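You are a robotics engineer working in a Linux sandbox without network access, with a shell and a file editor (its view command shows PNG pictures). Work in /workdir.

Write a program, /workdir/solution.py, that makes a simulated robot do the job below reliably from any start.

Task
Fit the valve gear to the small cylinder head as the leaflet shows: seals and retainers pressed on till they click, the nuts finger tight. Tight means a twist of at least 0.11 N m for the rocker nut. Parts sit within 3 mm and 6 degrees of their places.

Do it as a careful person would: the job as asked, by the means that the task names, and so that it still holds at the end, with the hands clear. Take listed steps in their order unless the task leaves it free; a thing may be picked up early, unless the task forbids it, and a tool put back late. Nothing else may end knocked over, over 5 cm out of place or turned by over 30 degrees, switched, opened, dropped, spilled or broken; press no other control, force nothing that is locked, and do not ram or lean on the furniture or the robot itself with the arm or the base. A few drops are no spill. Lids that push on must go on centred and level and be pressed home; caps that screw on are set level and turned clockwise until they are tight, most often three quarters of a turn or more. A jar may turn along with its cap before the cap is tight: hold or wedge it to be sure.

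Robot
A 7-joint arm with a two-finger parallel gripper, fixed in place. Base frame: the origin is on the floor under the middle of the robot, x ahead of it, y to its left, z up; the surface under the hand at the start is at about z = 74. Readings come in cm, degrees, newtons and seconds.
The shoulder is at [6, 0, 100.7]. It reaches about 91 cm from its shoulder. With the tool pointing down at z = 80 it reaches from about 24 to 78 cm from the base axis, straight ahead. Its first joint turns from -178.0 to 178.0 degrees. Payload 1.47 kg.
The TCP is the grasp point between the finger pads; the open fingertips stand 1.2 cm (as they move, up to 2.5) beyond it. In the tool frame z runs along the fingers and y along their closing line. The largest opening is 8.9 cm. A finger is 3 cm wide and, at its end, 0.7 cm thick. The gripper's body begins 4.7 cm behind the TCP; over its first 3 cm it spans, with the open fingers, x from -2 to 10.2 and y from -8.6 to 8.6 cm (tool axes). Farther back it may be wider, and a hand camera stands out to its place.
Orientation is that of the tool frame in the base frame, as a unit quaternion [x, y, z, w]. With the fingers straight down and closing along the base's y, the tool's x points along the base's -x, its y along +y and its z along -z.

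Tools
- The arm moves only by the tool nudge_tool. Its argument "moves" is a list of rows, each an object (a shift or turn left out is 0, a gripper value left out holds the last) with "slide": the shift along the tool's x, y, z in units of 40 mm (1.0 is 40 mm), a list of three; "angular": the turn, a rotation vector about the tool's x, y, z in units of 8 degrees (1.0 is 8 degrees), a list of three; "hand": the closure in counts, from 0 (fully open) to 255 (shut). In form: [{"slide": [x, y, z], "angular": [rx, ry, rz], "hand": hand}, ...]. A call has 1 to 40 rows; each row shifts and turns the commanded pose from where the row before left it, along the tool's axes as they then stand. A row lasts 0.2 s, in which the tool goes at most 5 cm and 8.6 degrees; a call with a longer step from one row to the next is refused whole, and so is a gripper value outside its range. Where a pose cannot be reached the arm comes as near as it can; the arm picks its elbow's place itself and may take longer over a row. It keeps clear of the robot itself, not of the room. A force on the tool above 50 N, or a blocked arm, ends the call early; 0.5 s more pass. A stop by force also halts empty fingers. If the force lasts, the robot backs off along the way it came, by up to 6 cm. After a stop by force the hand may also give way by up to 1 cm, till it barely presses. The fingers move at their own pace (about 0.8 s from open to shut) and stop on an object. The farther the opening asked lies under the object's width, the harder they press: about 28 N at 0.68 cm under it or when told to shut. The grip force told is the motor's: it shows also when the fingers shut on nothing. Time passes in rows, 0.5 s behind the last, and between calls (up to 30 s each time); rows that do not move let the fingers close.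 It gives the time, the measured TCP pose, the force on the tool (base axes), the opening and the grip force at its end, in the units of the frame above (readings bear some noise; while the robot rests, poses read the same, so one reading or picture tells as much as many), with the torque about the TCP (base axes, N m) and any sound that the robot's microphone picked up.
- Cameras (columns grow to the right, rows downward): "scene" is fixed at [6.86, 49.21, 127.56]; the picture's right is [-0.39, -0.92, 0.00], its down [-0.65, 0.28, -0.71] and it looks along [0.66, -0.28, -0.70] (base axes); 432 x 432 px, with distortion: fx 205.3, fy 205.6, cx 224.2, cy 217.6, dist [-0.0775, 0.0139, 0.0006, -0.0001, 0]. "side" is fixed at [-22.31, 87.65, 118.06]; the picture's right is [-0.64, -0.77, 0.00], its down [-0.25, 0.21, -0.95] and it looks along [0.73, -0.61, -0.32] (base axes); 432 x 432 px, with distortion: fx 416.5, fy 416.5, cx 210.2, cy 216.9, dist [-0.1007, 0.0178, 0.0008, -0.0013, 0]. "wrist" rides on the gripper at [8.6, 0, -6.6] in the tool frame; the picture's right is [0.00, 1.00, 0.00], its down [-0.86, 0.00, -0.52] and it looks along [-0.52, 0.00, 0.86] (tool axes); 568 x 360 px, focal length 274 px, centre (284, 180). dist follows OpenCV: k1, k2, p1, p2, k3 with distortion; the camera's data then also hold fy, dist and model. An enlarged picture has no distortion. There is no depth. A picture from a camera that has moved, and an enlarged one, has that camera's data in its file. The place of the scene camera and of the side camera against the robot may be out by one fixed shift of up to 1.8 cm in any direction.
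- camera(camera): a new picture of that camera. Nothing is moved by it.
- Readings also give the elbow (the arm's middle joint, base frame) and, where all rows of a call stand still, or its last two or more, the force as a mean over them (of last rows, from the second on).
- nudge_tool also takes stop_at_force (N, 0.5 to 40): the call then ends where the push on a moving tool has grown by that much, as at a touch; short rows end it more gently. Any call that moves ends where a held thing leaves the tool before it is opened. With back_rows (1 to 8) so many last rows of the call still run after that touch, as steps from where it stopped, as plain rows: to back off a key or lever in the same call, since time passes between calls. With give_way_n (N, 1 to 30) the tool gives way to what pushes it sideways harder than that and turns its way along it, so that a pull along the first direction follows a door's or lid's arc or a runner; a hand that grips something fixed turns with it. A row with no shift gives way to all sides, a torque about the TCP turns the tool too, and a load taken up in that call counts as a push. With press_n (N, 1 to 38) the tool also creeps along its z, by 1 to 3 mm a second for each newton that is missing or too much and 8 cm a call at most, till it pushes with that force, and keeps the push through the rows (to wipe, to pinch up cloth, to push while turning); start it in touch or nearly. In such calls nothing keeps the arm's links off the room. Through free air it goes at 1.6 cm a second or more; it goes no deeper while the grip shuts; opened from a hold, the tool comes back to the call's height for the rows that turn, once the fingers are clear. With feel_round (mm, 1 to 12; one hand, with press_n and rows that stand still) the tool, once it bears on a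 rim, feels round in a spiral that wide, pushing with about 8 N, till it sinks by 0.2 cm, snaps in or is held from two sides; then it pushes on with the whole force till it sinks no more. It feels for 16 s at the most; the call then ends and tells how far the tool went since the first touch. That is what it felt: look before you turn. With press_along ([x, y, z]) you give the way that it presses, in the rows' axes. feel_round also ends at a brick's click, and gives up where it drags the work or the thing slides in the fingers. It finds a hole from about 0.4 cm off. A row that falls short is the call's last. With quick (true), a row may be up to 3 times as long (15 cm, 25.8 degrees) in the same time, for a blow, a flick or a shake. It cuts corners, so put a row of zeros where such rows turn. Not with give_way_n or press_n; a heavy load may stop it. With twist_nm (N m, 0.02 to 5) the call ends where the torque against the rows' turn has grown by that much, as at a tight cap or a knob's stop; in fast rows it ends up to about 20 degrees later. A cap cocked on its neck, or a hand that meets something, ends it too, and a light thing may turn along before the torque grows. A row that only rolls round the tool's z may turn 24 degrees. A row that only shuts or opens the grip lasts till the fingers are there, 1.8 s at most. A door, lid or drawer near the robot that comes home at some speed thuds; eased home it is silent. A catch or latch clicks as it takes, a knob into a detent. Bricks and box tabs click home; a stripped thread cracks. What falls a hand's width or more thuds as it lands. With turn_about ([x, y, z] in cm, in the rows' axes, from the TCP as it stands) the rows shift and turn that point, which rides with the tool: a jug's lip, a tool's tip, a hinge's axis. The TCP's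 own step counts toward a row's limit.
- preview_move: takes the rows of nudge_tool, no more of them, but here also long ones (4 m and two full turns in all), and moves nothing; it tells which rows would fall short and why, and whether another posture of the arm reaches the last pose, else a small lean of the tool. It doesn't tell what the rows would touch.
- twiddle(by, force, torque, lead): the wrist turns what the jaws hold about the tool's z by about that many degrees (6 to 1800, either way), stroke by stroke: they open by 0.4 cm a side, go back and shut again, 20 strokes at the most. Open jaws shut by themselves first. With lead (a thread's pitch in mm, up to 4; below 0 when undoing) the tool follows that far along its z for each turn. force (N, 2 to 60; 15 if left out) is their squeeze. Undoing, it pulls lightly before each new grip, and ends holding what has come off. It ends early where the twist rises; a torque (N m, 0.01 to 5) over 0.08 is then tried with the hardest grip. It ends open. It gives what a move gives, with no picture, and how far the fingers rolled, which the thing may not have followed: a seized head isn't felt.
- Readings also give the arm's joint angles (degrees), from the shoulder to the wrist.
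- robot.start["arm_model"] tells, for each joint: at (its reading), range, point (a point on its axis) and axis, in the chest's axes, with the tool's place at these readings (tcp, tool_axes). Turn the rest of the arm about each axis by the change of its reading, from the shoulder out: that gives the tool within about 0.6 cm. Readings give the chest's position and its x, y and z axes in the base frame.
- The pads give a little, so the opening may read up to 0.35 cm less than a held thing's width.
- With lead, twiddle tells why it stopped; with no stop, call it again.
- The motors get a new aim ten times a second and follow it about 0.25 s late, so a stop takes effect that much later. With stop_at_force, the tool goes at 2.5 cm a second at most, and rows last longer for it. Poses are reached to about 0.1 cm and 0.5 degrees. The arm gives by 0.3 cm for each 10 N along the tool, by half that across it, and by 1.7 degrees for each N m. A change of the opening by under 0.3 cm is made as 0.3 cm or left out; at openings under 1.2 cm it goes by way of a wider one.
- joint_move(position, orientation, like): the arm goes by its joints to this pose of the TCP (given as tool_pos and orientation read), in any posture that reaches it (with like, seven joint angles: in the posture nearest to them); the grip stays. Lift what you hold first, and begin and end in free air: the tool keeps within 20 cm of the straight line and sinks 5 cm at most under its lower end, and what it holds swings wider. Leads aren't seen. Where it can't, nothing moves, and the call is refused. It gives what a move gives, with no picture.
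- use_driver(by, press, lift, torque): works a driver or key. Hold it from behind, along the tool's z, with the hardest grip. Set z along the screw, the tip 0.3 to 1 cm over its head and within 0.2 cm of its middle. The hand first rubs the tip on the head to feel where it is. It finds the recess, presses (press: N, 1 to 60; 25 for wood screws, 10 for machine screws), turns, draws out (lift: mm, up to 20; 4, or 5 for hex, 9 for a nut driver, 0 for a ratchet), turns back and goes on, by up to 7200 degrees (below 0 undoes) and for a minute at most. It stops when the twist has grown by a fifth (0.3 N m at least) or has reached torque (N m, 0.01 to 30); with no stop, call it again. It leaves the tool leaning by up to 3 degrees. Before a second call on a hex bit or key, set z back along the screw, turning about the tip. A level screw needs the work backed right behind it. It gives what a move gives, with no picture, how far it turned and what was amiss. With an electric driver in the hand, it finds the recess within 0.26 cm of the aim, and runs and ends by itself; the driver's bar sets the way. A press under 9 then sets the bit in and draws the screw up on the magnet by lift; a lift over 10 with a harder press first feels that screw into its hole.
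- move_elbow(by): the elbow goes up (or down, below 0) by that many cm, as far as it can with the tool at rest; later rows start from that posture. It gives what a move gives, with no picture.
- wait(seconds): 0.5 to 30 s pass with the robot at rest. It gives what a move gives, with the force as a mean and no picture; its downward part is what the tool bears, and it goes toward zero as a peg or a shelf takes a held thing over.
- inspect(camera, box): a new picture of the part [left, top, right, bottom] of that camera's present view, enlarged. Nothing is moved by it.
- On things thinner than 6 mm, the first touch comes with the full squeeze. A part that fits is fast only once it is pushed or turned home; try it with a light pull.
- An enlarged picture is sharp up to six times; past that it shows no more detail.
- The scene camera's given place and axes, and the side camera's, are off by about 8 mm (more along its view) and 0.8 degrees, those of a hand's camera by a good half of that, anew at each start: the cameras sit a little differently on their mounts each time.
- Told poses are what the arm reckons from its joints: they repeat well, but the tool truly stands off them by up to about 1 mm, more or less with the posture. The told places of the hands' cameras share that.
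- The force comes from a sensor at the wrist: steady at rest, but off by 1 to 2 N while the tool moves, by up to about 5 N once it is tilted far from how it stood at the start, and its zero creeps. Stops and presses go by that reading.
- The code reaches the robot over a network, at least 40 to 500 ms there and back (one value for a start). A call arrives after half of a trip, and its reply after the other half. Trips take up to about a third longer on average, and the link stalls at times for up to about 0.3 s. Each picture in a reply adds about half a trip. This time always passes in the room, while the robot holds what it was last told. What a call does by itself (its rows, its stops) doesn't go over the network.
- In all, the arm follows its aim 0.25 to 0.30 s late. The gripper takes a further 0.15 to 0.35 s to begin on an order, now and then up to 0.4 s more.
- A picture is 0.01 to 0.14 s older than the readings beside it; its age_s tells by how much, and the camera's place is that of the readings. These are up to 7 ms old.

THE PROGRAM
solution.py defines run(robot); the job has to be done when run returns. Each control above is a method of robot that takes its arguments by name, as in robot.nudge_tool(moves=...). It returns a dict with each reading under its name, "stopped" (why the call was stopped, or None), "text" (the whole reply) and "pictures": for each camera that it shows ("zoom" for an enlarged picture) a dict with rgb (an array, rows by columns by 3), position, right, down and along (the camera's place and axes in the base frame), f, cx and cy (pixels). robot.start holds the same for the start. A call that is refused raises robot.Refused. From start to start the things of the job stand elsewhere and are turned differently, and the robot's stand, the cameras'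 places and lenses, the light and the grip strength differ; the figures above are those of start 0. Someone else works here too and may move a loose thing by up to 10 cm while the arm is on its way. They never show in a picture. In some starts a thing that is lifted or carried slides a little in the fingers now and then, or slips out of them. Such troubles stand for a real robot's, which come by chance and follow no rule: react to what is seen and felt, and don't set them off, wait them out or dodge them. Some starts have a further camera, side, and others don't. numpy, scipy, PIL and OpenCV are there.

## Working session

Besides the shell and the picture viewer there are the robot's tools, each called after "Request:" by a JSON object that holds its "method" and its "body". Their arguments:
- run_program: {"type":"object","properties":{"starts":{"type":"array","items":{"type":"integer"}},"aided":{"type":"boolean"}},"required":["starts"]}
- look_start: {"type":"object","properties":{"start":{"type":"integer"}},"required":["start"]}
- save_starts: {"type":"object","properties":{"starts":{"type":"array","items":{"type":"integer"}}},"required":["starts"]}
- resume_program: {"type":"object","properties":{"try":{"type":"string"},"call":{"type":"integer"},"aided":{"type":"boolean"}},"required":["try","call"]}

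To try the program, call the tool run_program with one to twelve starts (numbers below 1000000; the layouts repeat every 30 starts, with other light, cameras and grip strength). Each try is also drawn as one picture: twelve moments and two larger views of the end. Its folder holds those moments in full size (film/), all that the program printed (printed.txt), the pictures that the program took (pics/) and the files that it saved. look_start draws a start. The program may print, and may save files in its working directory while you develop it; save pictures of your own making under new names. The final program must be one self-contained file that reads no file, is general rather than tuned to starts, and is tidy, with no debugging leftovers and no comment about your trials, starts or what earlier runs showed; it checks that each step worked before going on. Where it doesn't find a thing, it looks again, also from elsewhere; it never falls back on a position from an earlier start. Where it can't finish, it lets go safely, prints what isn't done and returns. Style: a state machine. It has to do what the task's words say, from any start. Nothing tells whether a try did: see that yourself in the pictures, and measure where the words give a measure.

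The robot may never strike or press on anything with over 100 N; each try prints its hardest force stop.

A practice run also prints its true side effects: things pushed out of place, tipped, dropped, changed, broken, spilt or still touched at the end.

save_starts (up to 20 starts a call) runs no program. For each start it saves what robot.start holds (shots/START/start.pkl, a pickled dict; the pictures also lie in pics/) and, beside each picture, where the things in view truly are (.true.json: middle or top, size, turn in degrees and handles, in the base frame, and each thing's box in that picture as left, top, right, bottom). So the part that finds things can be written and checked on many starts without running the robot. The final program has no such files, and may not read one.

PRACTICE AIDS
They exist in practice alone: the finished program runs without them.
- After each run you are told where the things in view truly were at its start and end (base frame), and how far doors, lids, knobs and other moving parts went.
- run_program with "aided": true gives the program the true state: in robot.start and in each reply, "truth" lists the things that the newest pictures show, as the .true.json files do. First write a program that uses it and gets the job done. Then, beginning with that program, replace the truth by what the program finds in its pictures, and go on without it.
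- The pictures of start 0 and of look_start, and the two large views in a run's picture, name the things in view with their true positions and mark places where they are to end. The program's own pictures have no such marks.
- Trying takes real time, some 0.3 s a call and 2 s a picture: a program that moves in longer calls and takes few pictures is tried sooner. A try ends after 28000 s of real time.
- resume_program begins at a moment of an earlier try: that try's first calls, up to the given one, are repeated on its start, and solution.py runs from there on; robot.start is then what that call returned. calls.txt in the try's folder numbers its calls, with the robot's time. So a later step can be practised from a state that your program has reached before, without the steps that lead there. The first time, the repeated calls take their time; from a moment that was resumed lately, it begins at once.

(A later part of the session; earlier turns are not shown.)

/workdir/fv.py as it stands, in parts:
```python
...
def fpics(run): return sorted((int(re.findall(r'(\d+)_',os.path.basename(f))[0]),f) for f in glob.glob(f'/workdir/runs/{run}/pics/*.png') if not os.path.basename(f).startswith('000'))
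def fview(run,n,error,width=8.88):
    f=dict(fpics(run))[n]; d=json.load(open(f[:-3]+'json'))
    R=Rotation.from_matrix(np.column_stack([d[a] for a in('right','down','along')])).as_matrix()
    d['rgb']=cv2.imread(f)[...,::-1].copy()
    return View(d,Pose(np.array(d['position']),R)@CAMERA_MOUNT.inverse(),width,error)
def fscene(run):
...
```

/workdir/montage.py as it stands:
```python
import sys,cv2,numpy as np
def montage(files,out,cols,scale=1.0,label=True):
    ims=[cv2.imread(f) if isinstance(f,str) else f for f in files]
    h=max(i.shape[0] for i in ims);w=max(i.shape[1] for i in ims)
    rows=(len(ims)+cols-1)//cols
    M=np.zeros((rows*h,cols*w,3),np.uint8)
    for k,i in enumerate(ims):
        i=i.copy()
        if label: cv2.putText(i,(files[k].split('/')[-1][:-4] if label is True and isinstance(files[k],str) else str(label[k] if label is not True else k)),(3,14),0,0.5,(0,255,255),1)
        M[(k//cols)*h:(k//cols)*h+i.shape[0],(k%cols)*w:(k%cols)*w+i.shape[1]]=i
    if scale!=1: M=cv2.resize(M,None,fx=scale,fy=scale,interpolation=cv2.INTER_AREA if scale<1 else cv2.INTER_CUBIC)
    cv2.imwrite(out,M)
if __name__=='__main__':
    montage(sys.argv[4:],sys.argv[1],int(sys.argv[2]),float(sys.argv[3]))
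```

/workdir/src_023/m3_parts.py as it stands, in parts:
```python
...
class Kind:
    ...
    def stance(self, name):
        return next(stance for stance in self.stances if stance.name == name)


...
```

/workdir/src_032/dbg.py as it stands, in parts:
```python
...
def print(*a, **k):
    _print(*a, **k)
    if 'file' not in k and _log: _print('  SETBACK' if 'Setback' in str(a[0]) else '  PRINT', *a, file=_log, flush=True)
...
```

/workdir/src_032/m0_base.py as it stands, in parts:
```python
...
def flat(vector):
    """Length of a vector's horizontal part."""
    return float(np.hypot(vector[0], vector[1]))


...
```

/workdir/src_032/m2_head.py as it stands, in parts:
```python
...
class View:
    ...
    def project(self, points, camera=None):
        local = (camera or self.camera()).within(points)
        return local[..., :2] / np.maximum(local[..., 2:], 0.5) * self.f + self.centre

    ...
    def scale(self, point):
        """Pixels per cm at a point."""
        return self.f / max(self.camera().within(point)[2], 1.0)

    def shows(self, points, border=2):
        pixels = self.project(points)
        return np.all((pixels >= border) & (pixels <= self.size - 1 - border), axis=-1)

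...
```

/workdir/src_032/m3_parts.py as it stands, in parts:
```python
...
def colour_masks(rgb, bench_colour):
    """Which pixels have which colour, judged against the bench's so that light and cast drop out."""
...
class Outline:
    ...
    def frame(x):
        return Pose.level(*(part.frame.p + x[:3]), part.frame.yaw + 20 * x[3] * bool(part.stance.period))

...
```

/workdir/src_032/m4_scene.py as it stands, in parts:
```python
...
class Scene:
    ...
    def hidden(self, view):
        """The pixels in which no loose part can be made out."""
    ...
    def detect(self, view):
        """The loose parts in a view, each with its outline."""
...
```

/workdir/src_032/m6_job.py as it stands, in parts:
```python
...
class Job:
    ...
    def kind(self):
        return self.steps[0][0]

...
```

Request:
{"method": "run_program", "body": {"starts": [241,242,243,244,248,249,250,252,253,254,257,258]}}

```text
start 241: the program ran to its end; ended at 1911 s after 872 calls; force stops 0; side effects: none; picture: runs/033_start241/film.png
truly, at the start (base frame, cm): checking spring middle [51.2, 37.3, 76.2], turned 161.0 degrees; rocker arm middle [82.6, 11.3, 74.8], turned 3.0 degrees; checking spring middle [38.8, 52.6, 76.2], turned -14.0 degrees; rocker arm middle [84.6, 1.3, 74.8], turned 101.0 degrees; checking spring middle [30.8, 48.6, 76.2], turned -133.0 degrees; rocker arm middle [78.1, -7.8, 75.6], turned -43.0 degrees; checking spring middle [38.6, 10.2, 76.2], turned 130.0 degrees; rocker arm middle [84.3, -21.5, 74.8], turned 151.0 degrees; stem seal middle [32.1, 14.1, 74.7], turned -96.0 degrees; spring retainer middle [27.5, 36.1, 75.8], turned -45.0 degrees; rocker nut middle [52.1, 0.4, 74.8], turned 152.0 degrees; stem seal middle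 [27.1, 15.2, 74.7], turned 52.0 degrees; spring retainer middle [31.3, 32.3, 75.8], turned -45.0 degrees; rocker nut middle [45.9, -2.0, 74.8], turned 68.0 degrees; stem seal middle [60.9, 23.6, 74.7], turned -128.0 degrees; spring retainer middle [35.1, 28.5, 75.8], turned -45.0 degrees
truly, at the end (base frame, cm): checking spring middle [61.0, 6.1, 82.8], turned 161.0 degrees; rocker arm middle [63.2, 8.4, 86.6], turned -44.0 degrees; checking spring middle [56.8, 10.3, 82.8], turned -29.0 degrees; rocker arm middle [55.0, 16.6, 86.6], turned -45.0 degrees; checking spring middle [48.6, 18.5, 82.8], turned -149.0 degrees; rocker arm middle [59.1, 12.5, 86.6], turned -45.0 degrees; checking spring middle [52.8, 14.3, 82.8], turned 160.0 degrees; rocker arm middle [50.9, 20.7, 86.6], turned -45.0 degrees; stem seal middle [60.9, 6.1, 82.3], turned -95.0 degrees; spring retainer middle [48.6, 18.4, 85.1], turned -60.0 degrees; rocker nut middle [59.5, 12.9, 88.4], turned 59.0 degrees; stem seal middle [52.7, 14.3, 82.3], turned 159.0 degrees; spring retainer middle [52.7, 14.3, 85.1], turned -45.0 degrees; rocker nut middle [55.4, 17.0, 88.4], turned 177.0 degrees; stem seal middle [56.8, 10.2, 82.3], turned -125.0 degrees; spring retainer middle [56.8, 10.2, 85.1], turned -45.0 degrees
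The valve gear is fitted.

start 242: the program ran to its end; ended at 1971 s after 847 calls; force stops 0; side effects: none; picture: runs/033_start242/film.png
truly, at the start (base frame, cm): checking spring middle [39.3, 51.2, 76.2], turned -142.0 degrees; rocker arm middle [74.4, 12.1, 74.8], turned -68.0 degrees; checking spring middle [50.0, 37.7, 76.2], turned 53.0 degrees; rocker arm middle [72.1, -13.1, 75.6], turned 131.0 degrees; checking spring middle [23.6, 22.2, 76.2], turned 24.0 degrees; rocker arm middle [52.6, 0.9, 74.8], turned 138.0 degrees; checking spring middle [16.2, 36.8, 77.0], turned -9.0 degrees; rocker arm middle [62.2, -14.0, 75.1], turned -155.0 degrees; stem seal middle [29.4, 51.1, 74.7], turned 142.0 degrees; spring retainer middle [20.4, 43.2, 75.8], turned -45.0 degrees; rocker nut middle [64.3, -3.6, 75.6], turned -180.0 degrees; stem seal middle [37.8, 11.8, 74.7], turned -29.0 degrees; spring retainer middle [24.3, 39.4, 75.8], turned -45.0 degrees; rocker nut middle [75.6, -3.3, 75.6], turned -38.0 degrees; stem seal middle [32.6, 23.6, 74.7], turned -178.0 degrees; spring retainer middle [28.1, 35.6, 75.8], turned -45.0 degrees
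truly, at the end (base frame, cm): checking spring middle [45.6, 21.4, 82.8], turned -155.0 degrees; rocker arm middle [52.0, 19.6, 86.6], turned -45.0 degrees; checking spring middle [53.8, 13.2, 82.8], turned 84.0 degrees; rocker arm middle [43.8, 27.8, 86.6], turned -45.0 degrees; checking spring middle [49.7, 17.3, 82.8], turned 25.0 degrees; rocker arm middle [56.1, 15.5, 86.6], turned -45.0 degrees; checking spring middle [41.5, 25.5, 82.8], turned -36.0 degrees; rocker arm middle [47.9, 23.7, 86.6], turned -45.0 degrees; stem seal middle [41.5, 25.5, 82.3], turned -152.0 degrees; spring retainer middle [41.5, 25.5, 85.1], turned -75.0 degrees; rocker nut middle [52.4, 20.0, 88.4], turned 54.0 degrees; stem seal middle [49.7, 17.3, 82.3], turned 1.0 degrees; spring retainer middle [45.6, 21.4, 85.1], turned -46.0 degrees; rocker nut middle [44.2, 28.2, 88.4], turned 113.0 degrees; stem seal middle [45.6, 21.4, 82.3], turned -179.0 degrees; spring retainer middle [49.7, 17.3, 85.1], turned -46.0 degrees
The valve gear is fitted.

start 243: the program ran to its end; ended at 1886 s after 1048 calls; force stops 0; side effects: twin nut0 on the floor; picture: runs/033_start243/film.png
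truly, at the start (base frame, cm): checking spring middle [57.8, 6.0, 77.0], turned 40.0 degrees; rocker arm middle [70.6, -45.0, 75.3], turned -113.0 degrees; checking spring middle [46.3, 14.3, 77.0], turned 78.0 degrees; rocker arm middle [43.0, -45.8, 74.8], turned -129.0 degrees; checking spring middle [48.3, -13.7, 76.2], turned -99.0 degrees; rocker arm middle [41.8, -29.2, 74.8], turned 174.0 degrees; checking spring middle [48.6, 25.4, 76.2], turned -73.0 degrees; rocker arm middle [55.9, -57.1, 75.6], turned 167.0 degrees; stem seal middle [45.7, -6.4, 74.7], turned -111.0 degrees; spring retainer middle [52.7, 17.5, 75.8], turned -88.0 degrees; rocker nut middle [65.6, -50.9, 75.6], turned 129.0 degrees; stem seal middle [73.1, 1.6, 74.7], turned -135.0 degrees; spring retainer middle [52.9, 12.1, 75.8], turned -88.0 degrees; rocker nut middle [64.0, -54.3, 75.6], turned -90.0 degrees; stem seal middle [66.9, 11.3, 74.7], turned 164.0 degrees; spring retainer middle [53.2, 6.7, 75.8], turned -88.0 degrees
truly, at the end (base frame, cm): checking spring middle [57.4, -22.9, 82.8], turned 40.0 degrees; rocker arm middle [60.6, -17.1, 86.6], turned -90.0 degrees; checking spring middle [57.4, -17.1, 82.8], turned 68.0 degrees; rocker arm middle [60.6, -22.9, 86.6], turned -90.0 degrees; checking spring middle [57.4, -28.7, 82.8], turned -53.0 degrees; rocker arm middle [60.6, -28.7, 86.6], turned -90.0 degrees; checking spring middle [57.5, -11.3, 82.8], turned -104.0 degrees; rocker arm middle [60.6, -11.4, 86.6], turned -90.0 degrees; stem seal middle [57.4, -28.7, 82.3], turned -98.0 degrees; spring retainer middle [57.4, -11.3, 85.1], turned -103.0 degrees; rocker nut middle [81.6, 34.2, 0.8], turned -142.0 degrees; stem seal middle [57.4, -22.9, 82.3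], turned -150.0 degrees; spring retainer middle [57.4, -17.1, 85.1], turned -148.0 degrees; rocker nut middle [61.2, -28.7, 88.4], turned 13.0 degrees; stem seal middle [57.4, -17.1, 82.3], turned 149.0 degrees; spring retainer middle [57.4, -22.9, 85.1], turned -139.0 degrees
Setback: the nut has slipped.
Setback: the nut has slipped.
Setback: the nut has slipped.
Stopped, as no nut was found. Not done: nut 3, nut 4.

start 244: the program ran to its end; ended at 2134 s after 886 calls; force stops 0; side effects: none; picture: runs/033_start244/film.png
truly, at the start (base frame, cm): checking spring middle [53.6, 17.1, 76.2], turned -12.0 degrees; rocker arm middle [48.5, -15.1, 75.3], turned -94.0 degrees; checking spring middle [78.6, 26.8, 76.2], turned -65.0 degrees; rocker arm middle [63.3, -43.8, 74.8], turned -61.0 degrees; checking spring middle [56.6, 27.5, 77.0], turned 46.0 degrees; rocker arm middle [71.6, -24.0, 75.3], turned 101.0 degrees; checking spring middle [52.3, 0.0, 76.2], turned 147.0 degrees; rocker arm middle [56.2, -45.3, 74.8], turned 169.0 degrees; stem seal middle [49.4, 22.5, 74.7], turned -1.0 degrees; spring retainer middle [61.1, 45.0, 75.8], turned -89.0 degrees; rocker nut middle [48.8, 4.4, 74.8], turned 69.0 degrees; stem seal middle [48.0, 34.3, 74.7], turned 29.0 degrees; spring retainer middle [61.2, 39.6, 75.8], turned -89.0 degrees; rocker nut middle [80.9, -32.9, 74.8], turned -42.0 degrees; stem seal middle [48.2, 44.7, 74.7], turned 162.0 degrees; spring retainer middle [61.3, 34.2, 75.8], turned -89.0 degrees
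truly, at the end (base frame, cm): checking spring middle [62.4, -3.6, 82.8], turned -26.0 degrees; rocker arm middle [65.6, -3.7, 86.6], turned -89.0 degrees; checking spring middle [62.4, 13.7, 82.8], turned -72.0 degrees; rocker arm middle [65.6, 7.9, 86.6], turned -90.0 degrees; checking spring middle [62.4, 7.9, 82.8], turned 16.0 degrees; rocker arm middle [65.6, 2.1, 86.6], turned -90.0 degrees; checking spring middle [62.4, 2.1, 82.8], turned 117.0 degrees; rocker arm middle [65.6, 13.7, 86.6], turned -90.0 degrees; stem seal middle [62.4, -3.7, 82.3], turned -31.0 degrees; spring retainer middle [62.4, 13.7, 85.1], turned -133.0 degrees; rocker nut middle [66.2, -3.7, 88.4], turned 71.0 degrees; stem seal middle [62.4, 2.1, 82.3], turned 1.0 degrees; spring retainer middle [62.4, 7.9, 85.1], turned -134.0 degrees; rocker nut middle [66.2, 13.7, 88.4], turned 70.0 degrees; stem seal middle [62.4, 7.9, 82.3], turned 147.0 degrees; spring retainer middle [62.4, 2.1, 85.1], turned -134.0 degrees
The valve gear is fitted.

start 248: the program ran to its end; ended at 2106 s after 901 calls; force stops 0; side effects: none; picture: runs/033_start248/film.png
truly, at the start (base frame, cm): checking spring middle [-0.4, 54.5, 76.2], turned 1.0 degrees; rocker arm middle [63.7, 28.3, 74.8], turned 91.0 degrees; checking spring middle [27.8, 71.1, 76.2], turned 88.0 degrees; rocker arm middle [80.1, 13.5, 74.8], turned -141.0 degrees; checking spring middle [2.4, 58.7, 76.2], turned -42.0 degrees; rocker arm middle [73.7, 5.8, 74.8], turned -174.0 degrees; checking spring middle [33.7, 25.6, 76.2], turned 19.0 degrees; rocker arm middle [64.5, -7.1, 74.8], turned 105.0 degrees; stem seal middle [16.7, 73.0, 74.7], turned -115.0 degrees; spring retainer middle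 [13.4, 57.3, 75.8], turned -45.0 degrees; rocker nut middle [45.5, 9.8, 74.8], turned 29.0 degrees; stem seal middle [22.5, 32.7, 74.7], turned -145.0 degrees; spring retainer middle [17.2, 53.5, 75.8], turned -45.0 degrees; rocker nut middle [36.7, 19.8, 74.8], turned -27.0 degrees; stem seal middle [29.7, 70.2, 74.8], turned 133.0 degrees; spring retainer middle [21.0, 49.7, 75.8], turned -45.0 degrees
truly, at the end (base frame, cm): checking spring middle [38.6, 35.5, 82.8], turned -44.0 degrees; rocker arm middle [49.0, 29.6, 86.6], turned -45.0 degrees; checking spring middle [34.4, 39.7, 82.8], turned 58.0 degrees; rocker arm middle [40.8, 37.8, 86.6], turned -45.0 degrees; checking spring middle [42.7, 31.5, 82.8], turned -87.0 degrees; rocker arm middle [44.9, 33.7, 86.6], turned -45.0 degrees; checking spring middle [46.7, 27.3, 82.8], turned 49.0 degrees; rocker arm middle [36.7, 41.9, 86.6], turned -45.0 degrees; stem seal middle [34.4, 39.7, 82.3], turned -12.0 degrees; spring retainer middle [34.4, 39.7, 85.1], turned -90.0 degrees; rocker nut middle [41.2, 38.2, 88.4], turned -57.0 degrees; stem seal middle [42.6, 31.4, 82.3], turned -160.0 degrees; spring retainer middle [38.5, 35.5, 85.1], turned -105.0 degrees; rocker nut middle [49.4, 30.0, 88.4], turned -65.0 degrees; spring retainer middle [42.6, 31.4, 85.1], turned -90.0 degrees; rocker nut middle [37.1, 42.3, 88.4], turned -119.0 degrees
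The valve gear is fitted.

start 249: the program ran to its end; ended at 2120 s after 1024 calls; force stops 0; side effects: none; picture: runs/033_start249/film.png
truly, at the start (base frame, cm): checking spring middle [42.9, -34.1, 77.0], turned -49.0 degrees; rocker arm middle [8.0, -48.1, 74.8], turned 122.0 degrees; checking spring middle [47.2, -11.4, 76.2], turned -76.0 degrees; rocker arm middle [-5.5, -74.4, 75.6], turned 16.0 degrees; checking spring middle [55.5, -43.7, 76.2], turned 38.0 degrees; rocker arm middle [8.3, -62.7, 75.6], turned 20.0 degrees; checking spring middle [32.5, -30.5, 77.0], turned -40.0 degrees; rocker arm middle [-14.4, -67.0, 74.8], turned 114.0 degrees; stem seal middle [13.1, -40.4, 74.7], turned 125.0 degrees; spring retainer middle [46.7, -24.0, 75.8], turned -135.0 degrees; rocker nut middle [9.9, -54.9, 74.8], turned 156.0 degrees; stem seal middle [30.2, -22.0, 74.7], turned -9.0 degrees; spring retainer middle [42.9, -27.8, 75.8], turned -135.0 degrees; rocker nut middle [17.4, -70.3, 74.8], turned -47.0 degrees; stem seal middle [46.4, -46.4, 74.7], turned 2.0 degrees; spring retainer middle [39.1, -31.6, 75.8], turned -135.0 degrees
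truly, at the end (base frame, cm): checking spring middle [25.0, -49.2, 82.8], turned -49.0 degrees; rocker arm middle [19.0, -59.6, 86.6], turned -135.0 degrees; checking spring middle [16.8, -57.4, 82.8], turned -107.0 degrees; rocker arm middle [27.2, -51.4, 86.6], turned -135.0 degrees; checking spring middle [29.1, -45.0, 82.8], turned 38.0 degrees; rocker arm middle [23.1, -55.5, 86.6], turned -135.0 degrees; checking spring middle [20.9, -53.3, 82.8], turned -40.0 degrees; rocker arm middle [31.3, -47.3, 86.6], turned -135.0 degrees; stem seal middle [16.7, -57.4, 82.3], turned 152.0 degrees; spring retainer middle [29.0, -45.0, 85.1], turned -150.0 degrees; rocker nut middle [27.6, -51.8, 88.4], turned 27.0 degrees; stem seal middle [24.9, -49.1, 82.3], turned -8.0 degrees; spring retainer middle [24.9, -49.1, 85.1], turned -149.0 degrees; rocker nut middle [23.5, -55.9, 88.4], turned 88.0 degrees; stem seal middle [20.8, -53.2, 82.3], turned -5.0 degrees; spring retainer middle [20.8, -53.2, 85.1], turned -153.0 degrees
Setback: the nut has slipped.
The valve gear is fitted.

start 250: the program ran to its end; ended at 2286 s after 1074 calls; force stops 0; side effects: none; picture: runs/033_start250/film.png
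truly, at the start (base frame, cm): checking spring middle [47.6, 48.3, 75.3], turned 144.0 degrees; rocker arm middle [88.2, -5.1, 74.8], turned -167.0 degrees; checking spring middle [35.9, 20.7, 76.2], turned 167.0 degrees; rocker arm middle [64.6, -19.3, 74.8], turned 40.0 degrees; checking spring middle [36.2, 11.9, 76.2], turned -112.0 degrees; rocker arm middle [80.8, -0.4, 75.2], turned -61.0 degrees; checking spring middle [53.1, -1.9, 76.2], turned 167.0 degrees; rocker arm middle [75.2, -8.1, 75.6], turned -10.0 degrees; stem seal middle [46.2, 5.7, 74.7], turned 105.0 degrees; spring retainer middle [40.1, 36.6, 75.8], turned -39.0 degrees; rocker nut middle [61.3, -6.9, 74.8], turned 38.0 degrees; stem seal middle [49.0, 22.4, 75.5], turned -92.0 degrees; spring retainer middle [44.3, 33.2, 75.8], turned -39.0 degrees; rocker nut middle [71.3, -25.0, 74.8], turned 98.0 degrees; stem seal middle [43.7, 15.3, 74.7], turned -113.0 degrees; spring retainer middle [48.5, 29.7, 75.8], turned -39.0 degrees
truly, at the end (base frame, cm): checking spring middle [55.6, 11.4, 82.8], turned -130.0 degrees; rocker arm middle [57.9, 13.6, 86.6], turned -45.0 degrees; checking spring middle [59.7, 7.3, 82.8], turned -174.0 degrees; rocker arm middle [61.9, 9.5, 86.6], turned -45.0 degrees; checking spring middle [63.8, 3.2, 82.8], turned -83.0 degrees; rocker arm middle [66.1, 5.4, 86.6], turned -45.0 degrees; checking spring middle [67.9, -0.9, 82.8], turned -148.0 degrees; rocker arm middle [70.2, 1.3, 86.6], turned -45.0 degrees; stem seal middle [67.8, -1.0, 82.3], turned 135.0 degrees; spring retainer middle [55.6, 11.4, 85.1], turned -38.0 degrees; rocker nut middle [70.5, 1.7, 88.4], turned -3.0 degrees; spring retainer middle [59.7, 7.3, 85.1], turned -40.0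 degrees; rocker nut middle [58.3, 14.1, 88.4], turned 119.0 degrees; stem seal middle [63.8, 3.2, 82.3], turned -85.0 degrees; spring retainer middle [63.8, 3.2, 85.1], turned -40.0 degrees; rocker nut middle [66.5, 5.8, 88.4], turned -123.0 degrees
Setback: the nut has slipped.
Setback: the nut has slipped.
The valve gear is fitted.

start 252: the program ran to its end; ended at 2099 s after 814 calls; force stops 0; side effects: none; picture: runs/033_start252/film.png
truly, at the start (base frame, cm): checking spring middle [34.5, 65.4, 76.2], turned 104.0 degrees; rocker arm middle [82.7, 14.5, 74.8], turned -49.0 degrees; checking spring middle [13.0, 47.5, 76.2], turned -48.0 degrees; rocker arm middle [75.5, 21.9, 74.8], turned 100.0 degrees; checking spring middle [16.1, 53.3, 76.2], turned -153.0 degrees; rocker arm middle [69.4, -10.5, 74.8], turned 29.0 degrees; checking spring middle [21.3, 37.5, 76.2], turned 116.0 degrees; rocker arm middle [54.5, 9.9, 74.8], turned 21.0 degrees; stem seal middle [27.4, 60.2, 74.7], turned -158.0 degrees; spring retainer middle [27.5, 50.3, 75.8], turned -45.0 degrees; rocker nut middle [62.5, -3.3, 74.8], turned -180.0 degrees; stem seal middle [52.9, 49.3, 74.7], turned 103.0 degrees; spring retainer middle [31.3, 46.5, 75.8], turned -45.0 degrees; rocker nut middle [80.2, 3.4, 75.6], turned -49.0 degrees; stem seal middle [25.3, 46.0, 75.5], turned -90.0 degrees; spring retainer middle [35.2, 42.6, 75.8], turned -45.0 degrees
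truly, at the end (base frame, cm): checking spring middle [56.7, 24.3, 82.8], turned 89.0 degrees; rocker arm middle [54.9, 30.8, 86.6], turned -45.0 degrees; checking spring middle [52.7, 28.5, 82.8], turned -79.0 degrees; rocker arm middle [59.1, 26.6, 86.6], turned -45.0 degrees; checking spring middle [48.6, 32.6, 82.8], turned 178.0 degrees; rocker arm middle [50.8, 34.8, 86.6], turned -45.0 degrees; checking spring middle [60.9, 20.3, 82.8], turned 86.0 degrees; rocker arm middle [63.2, 22.5, 86.6], turned -45.0 degrees; stem seal middle [48.6, 32.6, 82.3], turned 155.0 degrees; spring retainer middle [48.6, 32.6, 85.1], turned -60.0 degrees; rocker nut middle [55.4, 31.1, 88.4], turned -64.0 degrees; stem seal middle [56.8, 24.4, 82.3], turned 103.0 degrees; spring retainer middle [52.7, 28.5, 85.1], turned -46.0 degrees; rocker nut middle [59.5, 27.0, 88.4], turned -60.0 degrees; stem seal middle [52.7, 28.5, 82.3], turned -104.0 degrees; spring retainer middle [56.8, 24.4, 85.1], turned -46.0 degrees
The valve gear is fitted.

start 253: the program ran to its end; ended at 1908 s after 863 calls; force stops 0; side effects: none; picture: runs/033_start253/film.png
truly, at the start (base frame, cm): checking spring middle [34.4, 36.3, 77.0], turned 36.0 degrees; rocker arm middle [75.6, -2.7, 75.0], turned -75.0 degrees; checking spring middle [29.1, 63.9, 76.2], turned -45.0 degrees; rocker arm middle [91.8, -8.4, 74.8], turned 110.0 degrees; checking spring middle [25.0, 45.5, 77.0], turned 75.0 degrees; rocker arm middle [76.4, 19.7, 75.6], turned 157.0 degrees; checking spring middle [49.6, 57.9, 76.2], turned 56.0 degrees; rocker arm middle [83.9, 13.8, 75.6], turned 8.0 degrees; stem seal middle [15.7, 50.2, 74.7], turned 9.0 degrees; spring retainer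 middle [27.5, 50.3, 75.8], turned -45.0 degrees; rocker nut middle [67.5, 4.3, 74.8], turned -48.0 degrees; stem seal middle [41.6, 26.5, 74.7], turned 123.0 degrees; spring retainer middle [31.3, 46.5, 75.8], turned -45.0 degrees; rocker nut middle [77.3, 12.3, 75.6], turned -145.0 degrees; stem seal middle [36.6, 22.5, 74.7], turned -111.0 degrees; spring retainer middle [35.1, 42.6, 75.8], turned -45.0 degrees
truly, at the end (base frame, cm): checking spring middle [60.9, 20.3, 82.8], turned 36.0 degrees; rocker arm middle [55.0, 30.7, 86.6], turned -45.0 degrees; checking spring middle [48.6, 32.6, 82.8], turned -75.0 degrees; rocker arm middle [50.9, 34.8, 86.6], turned -45.0 degrees; checking spring middle [52.7, 28.5, 82.8], turned 60.0 degrees; rocker arm middle [63.2, 22.6, 86.6], turned -45.0 degrees; checking spring middle [56.8, 24.4, 82.8], turned 42.0 degrees; rocker arm middle [59.0, 26.7, 86.6], turned -45.0 degrees; stem seal middle [48.6, 32.6, 82.3], turned -22.0 degrees; spring retainer middle [48.6, 32.6, 85.1], turned -60.0 degrees; rocker nut middle [63.6, 23.0, 88.4], turned 57.0 degrees; stem seal middle [56.8, 24.4, 82.3], turned 109.0 degrees; spring retainer middle [52.7, 28.5, 85.1], turned -45.0 degrees; rocker nut middle [55.4, 31.2, 88.4], turned 58.0 degrees; stem seal middle [52.7, 28.5, 82.3], turned -94.0 degrees; spring retainer middle [56.8, 24.4, 85.1], turned -45.0 degrees
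The valve gear is fitted.

start 254: the program ran to its end; ended at 2349 s after 1059 calls; force stops 0; side effects: none; picture: runs/033_start254/film.png
truly, at the start (base frame, cm): checking spring middle [3.0, 59.7, 76.2], turned -148.0 degrees; rocker arm middle [35.2, 24.2, 74.8], turned 123.0 degrees; checking spring middle [22.6, 54.6, 77.0], turned 57.0 degrees; rocker arm middle [57.1, 19.9, 75.6], turned 125.0 degrees; checking spring middle [23.9, 29.4, 76.2], turned 49.0 degrees; rocker arm middle [64.4, -6.6, 74.8], turned -113.0 degrees; checking spring middle [10.9, 40.6, 76.2], turned 15.0 degrees; rocker arm middle [70.8, 5.3, 75.2], turned -113.0 degrees; stem seal middle [33.2, 56.1, 74.7], turned -22.0 degrees; spring retainer middle [13.4, 57.3, 75.8], turned -45.0 degrees; rocker nut middle [65.2, 25.7, 74.8], turned 9.0 degrees; stem seal middle [16.8, 48.4, 75.5], turned 160.0 degrees; spring retainer middle [17.2, 53.5, 75.8], turned -45.0 degrees; rocker nut middle [49.8, 41.0, 74.8], turned -136.0 degrees; stem seal middle [29.8, 58.3, 74.7], turned -121.0 degrees; spring retainer middle [21.0, 49.7, 75.8], turned -45.0 degrees
truly, at the end (base frame, cm): checking spring middle [34.4, 39.7, 82.8], turned 173.0 degrees; rocker arm middle [49.0, 29.6, 86.6], turned -44.0 degrees; checking spring middle [42.7, 31.5, 82.8], turned 28.0 degrees; rocker arm middle [44.9, 33.7, 86.6], turned -45.0 degrees; checking spring middle [46.8, 27.4, 82.8], turned 30.0 degrees; rocker arm middle [36.7, 41.9, 86.6], turned -45.0 degrees; checking spring middle [38.6, 35.6, 82.8], turned -30.0 degrees; rocker arm middle [40.8, 37.8, 86.6], turned -46.0 degrees; stem seal middle [34.4, 39.7, 82.3], turned -80.0 degrees; spring retainer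 middle [34.4, 39.7, 85.1], turned -90.0 degrees; rocker nut middle [49.4, 30.0, 88.4], turned -65.0 degrees; stem seal middle [38.5, 35.6, 82.3], turned 129.0 degrees; spring retainer middle [38.5, 35.6, 85.1], turned -105.0 degrees; rocker nut middle [48.6, 40.9, 74.8], turned -109.0 degrees; stem seal middle [42.6, 31.5, 82.3], turned -151.0 degrees; spring retainer middle [42.6, 31.5, 85.1], turned -90.0 degrees
Setback: the rocker arm has slipped.
Stopped, as no nut was found. Not done: nut 4.

start 257: the program ran to its end; ended at 1851 s after 845 calls; force stops 0; side effects: none; picture: runs/033_start257/film.png
truly, at the start (base frame, cm): checking spring middle [62.7, 50.9, 76.2], turned -99.0 degrees; rocker arm middle [44.9, 2.3, 74.8], turned -116.0 degrees; checking spring middle [59.6, 29.6, 77.0], turned 34.0 degrees; rocker arm middle [70.6, -16.7, 74.8], turned 14.0 degrees; checking spring middle [44.9, 22.4, 76.2], turned -65.0 degrees; rocker arm middle [61.4, -14.1, 75.7], turned -25.0 degrees; checking spring middle [48.5, 12.0, 76.2], turned 88.0 degrees; rocker arm middle [74.7, -26.2, 74.8], turned 33.0 degrees; stem seal middle [49.2, 40.0, 75.5], turned 78.0 degrees; spring retainer middle [55.0, 46.1, 75.8], turned -90.0 degrees; rocker nut middle [44.6, -38.2, 74.8], turned -8.0 degrees; stem seal middle [72.5, 47.1, 74.7], turned -123.0 degrees; spring retainer middle [55.0, 40.7, 75.8], turned -90.0 degrees; rocker nut middle [41.6, -24.7, 74.8], turned 160.0 degrees; stem seal middle [48.6, 55.7, 74.7], turned 82.0 degrees; spring retainer middle [55.0, 35.3, 75.8], turned -90.0 degrees
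truly, at the end (base frame, cm): checking spring middle [57.4, 18.7, 82.8], turned -105.0 degrees; rocker arm middle [60.6, 1.3, 86.6], turned -90.0 degrees; checking spring middle [57.4, 1.3, 82.8], turned 5.0 degrees; rocker arm middle [60.6, 12.9, 86.6], turned -90.0 degrees; checking spring middle [57.4, 12.9, 82.8], turned -95.0 degrees; rocker arm middle [60.6, 7.1, 86.6], turned -90.0 degrees; checking spring middle [57.4, 7.0, 82.8], turned 133.0 degrees; rocker arm middle [60.6, 18.7, 86.6], turned -90.0 degrees; stem seal middle [57.4, 18.7, 82.3], turned 77.0 degrees; spring retainer middle [57.4, 18.7, 85.1], turned -135.0 degrees; rocker nut middle [61.2, 18.7, 88.4], turned 11.0 degrees; stem seal middle [57.4, 7.1, 82.3], turned -25.0 degrees; spring retainer middle [57.4, 12.9, 85.1], turned -134.0 degrees; rocker nut middle [61.2, 7.1, 88.4], turned 11.0 degrees; stem seal middle [57.4, 12.9, 82.3], turned 20.0 degrees; spring retainer middle [57.4, 7.1, 85.1], turned -135.0 degrees
The valve gear is fitted.

start 258: the program ran to its end; ended at 1845 s after 822 calls; force stops 0; side effects: none; picture: runs/033_start258/film.png
truly, at the start (base frame, cm): checking spring middle [42.5, 26.1, 76.2], turned 177.0 degrees; rocker arm middle [42.7, -26.4, 74.8], turned 162.0 degrees; checking spring middle [49.4, 22.0, 76.2], turned 164.0 degrees; rocker arm middle [43.2, -8.1, 74.8], turned 180.0 degrees; checking spring middle [43.7, 10.1, 76.2], turned -15.0 degrees; rocker arm middle [50.6, -34.5, 74.8], turned 75.0 degrees; checking spring middle [73.3, 17.7, 76.2], turned -78.0 degrees; rocker arm middle [58.0, -12.2, 75.6], turned 15.0 degrees; stem seal middle [49.8, 33.6, 75.5], turned -143.0 degrees; spring retainer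 middle [55.0, 46.1, 75.8], turned -90.0 degrees; rocker nut middle [56.9, -20.4, 75.6], turned 41.0 degrees; stem seal middle [68.4, 27.3, 74.7], turned 61.0 degrees; spring retainer middle [55.0, 40.7, 75.8], turned -90.0 degrees; rocker nut middle [68.8, -27.7, 74.8], turned 109.0 degrees; stem seal middle [49.2, 11.7, 74.7], turned -109.0 degrees; spring retainer middle [55.0, 35.3, 75.8], turned -90.0 degrees
truly, at the end (base frame, cm): checking spring middle [57.5, 18.7, 82.8], turned 147.0 degrees; rocker arm middle [60.6, 12.9, 86.6], turned -90.0 degrees; checking spring middle [57.4, 1.3, 82.8], turned 149.0 degrees; rocker arm middle [60.6, 7.1, 86.6], turned -90.0 degrees; checking spring middle [57.5, 7.1, 82.8], turned -30.0 degrees; rocker arm middle [60.7, 18.7, 86.6], turned -90.0 degrees; checking spring middle [57.5, 12.9, 82.8], turned -107.0 degrees; rocker arm middle [60.6, 1.3, 86.6], turned -90.0 degrees; stem seal middle [57.4, 18.7, 82.3], turned -160.0 degrees; spring retainer middle [57.4, 18.7, 85.1], turned -135.0 degrees; rocker nut middle [61.2, 7.1, 88.4], turned 71.0 degrees; stem seal middle [57.4, 12.9, 82.3], turned 31.0 degrees; spring retainer middle [57.4, 12.9, 85.1], turned -150.0 degrees; rocker nut middle [61.2, 12.9, 88.4], turned 73.0 degrees; stem seal middle [57.4, 7.1, 82.3], turned 86.0 degrees; spring retainer middle [57.4, 7.1, 85.1], turned -150.0 degrees
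The valve gear is fitted.
```

```bash
cd /workdir; cat fv.py mp.py; ls runs/033_start254 | head; ls runs/033_start254/pics | tail -30; tail -60 runs/033_start254/calls.txt | cut -c1-200
```

```text
# views and scene from the pictures of a final-build run
from rv import *
import json,os
def fpics(run): return sorted((int(re.findall(r'(\d+)_',os.path.basename(f))[0]),f) for f in glob.glob(f'/workdir/runs/{run}/pics/*.png') if not os.path.basename(f).startswith('000'))
def fview(run,n,error,width=8.88):
    f=dict(fpics(run))[n]; d=json.load(open(f[:-3]+'json'))
    R=Rotation.from_matrix(np.column_stack([d[a] for a in('right','down','along')])).as_matrix()
    d['rgb']=cv2.imread(f)[...,::-1].copy()
    return View(d,Pose(np.array(d['position']),R)@CAMERA_MOUNT.inverse(),width,error)
def fscene(run):
    c=f'/tmp/fs_{run}.pkl'
    ps=fpics(run); err=np.zeros(6); lay=pickle.load(open('layouts.pkl','rb'))[int(run.split('start')[1])%30]
    head=Pose.level(*lay['head'][0],lay['head'][1])
    whole=[n for n,f in ps[:17] if 'wrist' in f]; vs=[fview(run,n,err) for n in whole]
    head=fit_head(vs[1:],head,True)
    S=Scene(head,Pose.level(*head.p[:2],BENCH_Z,head.yaw),vs[2]); S.find_furniture(vs[1:5])
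    return S,err
# mp.py run a b [cols] : montage of pics from calls a..b
import glob,cv2,numpy as np,re,sys
run,a,b=sys.argv[1],int(sys.argv[2]),int(sys.argv[3]); cols=int(sys.argv[4]) if len(sys.argv)>4 else 6
fs=[(int(re.findall(r'(\d+)_',f.split('/')[-1])[0]),f) for f in glob.glob(f'/workdir/runs/{run}/pics/*.png')]
w=1700//cols; ims=[]
for n,f in sorted(fs):
    if a<=n<=b:
        im=cv2.resize(cv2.imread(f),(w,w*360//568),interpolation=cv2.INTER_AREA); cv2.putText(im,str(n),(4,18),0,.6,(255,255,255),2); ims.append(im)
while len(ims)%cols: ims.append(ims[0]*0)
cv2.imwrite(f'/workdir/v/mp_{run[-3:]}.png',np.vstack([np.hstack(ims[i:i+cols]) for i in range(0,len(ims),cols)]))
calls.txt
film
film.png
pics
printed.txt
solution.py
947_zoom.json
947_zoom.png
957_zoom.json
957_zoom.png
960_zoom.json
960_zoom.png
971_zoom.json
971_zoom.png
974_zoom.json
974_zoom.png
977_wrist.json
977_wrist.png
979_zoom.json
979_zoom.png
981_zoom.json
981_zoom.png
984_wrist.json
984_wrist.png
986_zoom.json
986_zoom.png
988_zoom.json
988_zoom.png
991_wrist.json
991_wrist.png
993_zoom.json
993_zoom.png
995_zoom.json
995_zoom.png
998_wrist.json
998_wrist.png
1000 2268.2 s inspect
1001 2271.3 s joint_move
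1002 2272.7 s wait
1003 2273.1 s camera
1004 2275.4 s joint_move
1005 2276.8 s wait
1006 2277.3 s inspect
1007 2279.1 s joint_move
1008 2280.6 s wait
1009 2281.0 s inspect
1010 2284.4 s joint_move
1011 2285.8 s wait
1012 2286.2 s inspect
1013 2289.1 s joint_move
1014 2290.5 s wait
1015 2290.9 s camera
1016 2292.6 s wait
1017 2293.0 s inspect
1018 2294.6 s wait
1019 2295.0 s inspect
1020 2298.2 s joint_move
1021 2299.6 s wait
1022 2300.0 s camera
1023 2301.6 s wait
1024 2302.0 s inspect
1025 2303.7 s wait
1026 2304.1 s inspect
1027 2306.1 s joint_move
1028 2307.6 s wait
1029 2308.0 s camera
1030 2309.6 s wait
1031 2310.0 s inspect
1032 2311.6 s wait
1033 2312.1 s inspect
1034 2314.0 s joint_move
1035 2315.4 s wait
1036 2315.8 s camera
1037 2317.5 s wait
1038 2317.9 s inspect
1039 2319.5 s wait
1040 2319.9 s inspect
1041 2322.3 s joint_move
1042 2323.7 s wait
1043 2324.0 s camera
1044 2325.7 s wait
1045 2326.2 s inspect
1046 2327.9 s wait
1047 2328.3 s inspect
1048 2332.0 s joint_move
1049 2333.4 s wait
1050 2333.8 s camera
1051 2336.2 s joint_move
1052 2337.6 s wait
1053 2338.0 s inspect
1054 2340.7 s joint_move
1055 2342.1 s wait
1056 2342.6 s inspect
1057 2346.8 s joint_move
1058 2348.3 s wait
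1059 2348.8 s inspect
```

View /workdir/runs/033_start254/film.png

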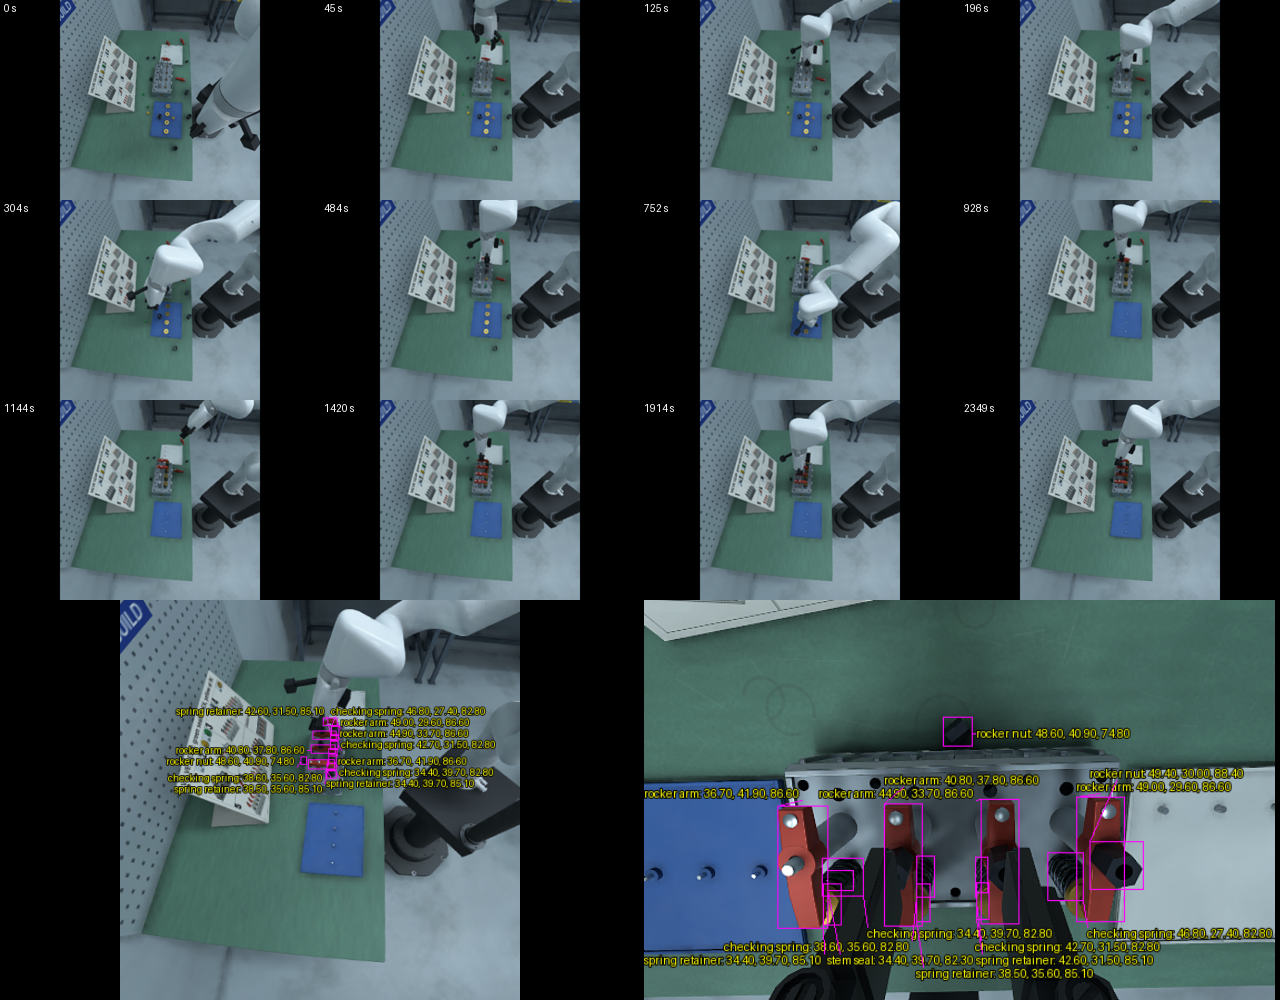

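```bash
cd /workdir && export OMP_NUM_THREADS=1 OPENBLAS_NUM_THREADS=1 && cat rv.py | head -40; cat > t_g1.py <<'E'
from fv import *
run='033_start254'
S,err=fscene(run)
print(S.bench_colour)
P=np.array([48.6,40.9,74.8])
ims=[]
for n,f in fpics(run):
    if 'zoom' not in f or not (n<60 or n>930): continue
    v=fview(run,n,err)
    if not v.shows(P[None],20).all(): continue
    px=v.project(P).astype(int); hid=S.hidden(v)
    m=colour_masks(v.rgb,S.bench_colour)
    found=[(p.kind.name,p.stance.name,round(p.misfit,2)) for p,_ in S.detect(v) if flat(p.frame.p-P)<2.5]
    print(n,px,round(v.scale(P),1),hid[px[1],px[0]],v.rgb[px[1]-2:px[1]+3,px[0]-2:px[0]+3].reshape(-1,3).mean(0),found)
    r=int(3.5*v.scale(P))
    def crop(a): return cv2.resize(cv2.getRectSubPix(a,(2*r,2*r),(float(px[0]),float(px[1]))),(200,200),interpolation=cv2.INTER_NEAREST)
    a=np.clip(v.rgb[...,::-1]*3.0,0,255).astype(np.uint8)
    b=np.dstack([m['dark']*255,m['black']*120,hid*120]).astype(np.uint8)
    c=np.vstack([crop(a),crop(b)]); cv2.putText(c,str(n),(4,18),0,.6,(255,255,255),2); ims.append(c)
while len(ims)%8: ims.append(ims[0]*0)
cv2.imwrite('v/g1.png',np.vstack([np.hstack(ims[i:i+8]) for i in range(0,len(ims),8)]))
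E
python3 t_g1.py
```

```text
# rebuild views / scenes from a run
import sys,glob,pickle,time,re
import numpy as np,cv2
from montage import montage
np.set_printoptions(suppress=True,linewidth=200,precision=2)
exec('\n\n'.join(open(f).read() for f in sorted(glob.glob('/workdir/src/m[0-6]_*.py'))))
def view(run,n):
    d=pickle.load(open(f'/workdir/runs/{run}/v{n:03d}.pkl','rb'))
    v=View(dict(rgb=cv2.imdecode(d['rgb'],1),f=d['f'],cx=d['c'][0]+.5,cy=d['c'][1]+.5),Pose(*d['tool']),d['width'],d['error']); v.truth=d['truth']; v.state=d['state']; return v
ALL={k.name:k for k in KINDS+(TRAY,LEAFLET)}
def part(t): k=ALL[t[0]]; return Part(k,k.stances[t[1]],Pose.level(*t[2],t[3]),t[4],t[5]>=18,t[6])
def mk(d):
    S=Scene.__new__(Scene); S.head=Pose.level(*d['head'][0],d['head'][1]); S.bench=Pose.level(*d['bench'][0],d['bench'][1]) if 'bench' in d else Pose.level(*S.head.p[:2],BENCH_Z,S.head.yaw)
    S.bench_colour=d['colour']; S.front=d['front']; S.sides=d['sides']; S.trays={k:part(t) for k,t in d['trays'].items()}; S.leaflet=d['leaflet'] and part(d['leaflet'])
    S.load=None; S.misses=[]; S.barred=[]; S.missing=False; S.parts=[part(t) for t in d['parts']]; S.stacks=[[ALL[n] for n in st] for st in d['stacks']]; return S
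def scene(run,pic):
    ds=pickle.load(open(f'/workdir/runs/{run}/scenes.pkl','rb')); return mk(([d for d in ds if d[1]<pic] or ds[:1])[-1][2])
def pics(run,state):
    out=[];st=None
    for l in open(f'/workdir/runs/{run}/log.txt'):
        if m:=re.match(r'== (\w+) c\d+ step(\d+)',l): st,step=m[1],int(m[2])
        elif (m:=re.match(r'\s+pic(\d+) half(\S+)',l)) and st==state: out.append((int(m[1]),step,float(m[2])))
    return out
def bgr(v): return np.ascontiguousarray(v.rgb[...,::-1])
def poly(im,v,pts,c=(255,255,255),hull=True):
    p=np.clip(v.project(pts),-3000,3000).astype(np.float32)
    cv2.polylines(im,[((cv2.convexHull(p) if hull else p)*8).astype(np.int32)],True,c,1,cv2.LINE_AA,3)
def kin(run): return Kinematics(pickle.load(open(f'/workdir/shots/{int(run.split("start")[1])%30}/start.pkl','rb')))
[ 71.98 108.41 100.04]
7 [408 102] 12.0 True [58.88 71.24 80.6 ] []
26 [292 174] 12.4 False [12.88 20.56 23.24] [('nut', 'side', 0.1)]
933 [271 185] 13.3 False [ 6.76 11.12 12.32] [('nut', 'side', 0.07)]
936 [250 170] 27.0 False [11.44 18.16 21.8 ] [('nut', 'side', 0.09)]
944 [272 186] 13.2 False [ 6.84 12.52 13.72] [('spring', 'up', 0.17)]
947 [281 201] 26.8 False [ 9.32 15.12 18.52] [('nut', 'side', 0.04)]
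957 [272 185] 13.3 False [18.48 25.   31.4 ] [('spring', 'up', 0.24)]
960 [271 168] 25.8 False [22.64 28.8  36.  ] [('nut', 'side', 0.2)]
971 [280 177] 13.3 False [17.16 22.48 28.72] []
974 [286 162] 25.8 False [50.08 61.2  72.72] [('spring', 'up', 0.2)]
988 [289 171] 12.4 False [28.48 36.4  45.44] [('nut', 'side', 0.03)]
1001 [280 167] 27.0 False [50.96 62.16 73.44] [('spring', 'up', 0.17)]
1015 [104 173] 12.4 False [29.96 37.4  45.48] [('nut', 'side', 0.04)]
1022 [289 172] 12.4 False [28.92 36.92 44.64] [('nut', 'side', 0.06)]
1029 [476 169] 12.4 False [29.96 38.52 46.04] [('nut', 'side', 0.08)]
1042 [151 186] 17.3 False [37.24 46.6  56.  ] [('spring', 'side', 0.22)]
1045 [427 185] 17.4 False [33.96 42.68 51.28] [('spring', 'up', 0.35)]
1049 [292 155] 25.8 False [25.88 32.96 40.84] [('spring', 'up', 0.12)]
1063 [289 174] 12.4 False [26.04 34.04 41.88] [('nut', 'side', 0.06)]
1076 [150 185] 17.3 False [35.2  43.44 52.16] []
1079 [428 185] 17.4 False [31.76 40.08 48.08] [('spring', 'side', 0.21)]
1082 [299 159] 25.8 False [26.   34.2  41.76] [('spring', 'up', 0.14)]
1096 [103 171] 12.4 False [32.44 40.24 49.  ] [('nut', 'side', 0.06)]
1103 [288 169] 12.4 False [29.48 36.68 45.48] [('nut', 'side', 0.05)]
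1110 [476 172] 12.5 False [28.32 36.12 44.72] [('nut', 'side', 0.06)]
1123 [150 187] 17.3 False [40.   48.88 59.36] [('nut', 'side', 0.21)]
1126 [428 185] 17.4 False [39.52 49.04 59.08] [('nut', 'side', 0.33)]
1129 [277 169] 27.0 False [25.72 33.   40.52] [('spring', 'up', 0.18)]
```

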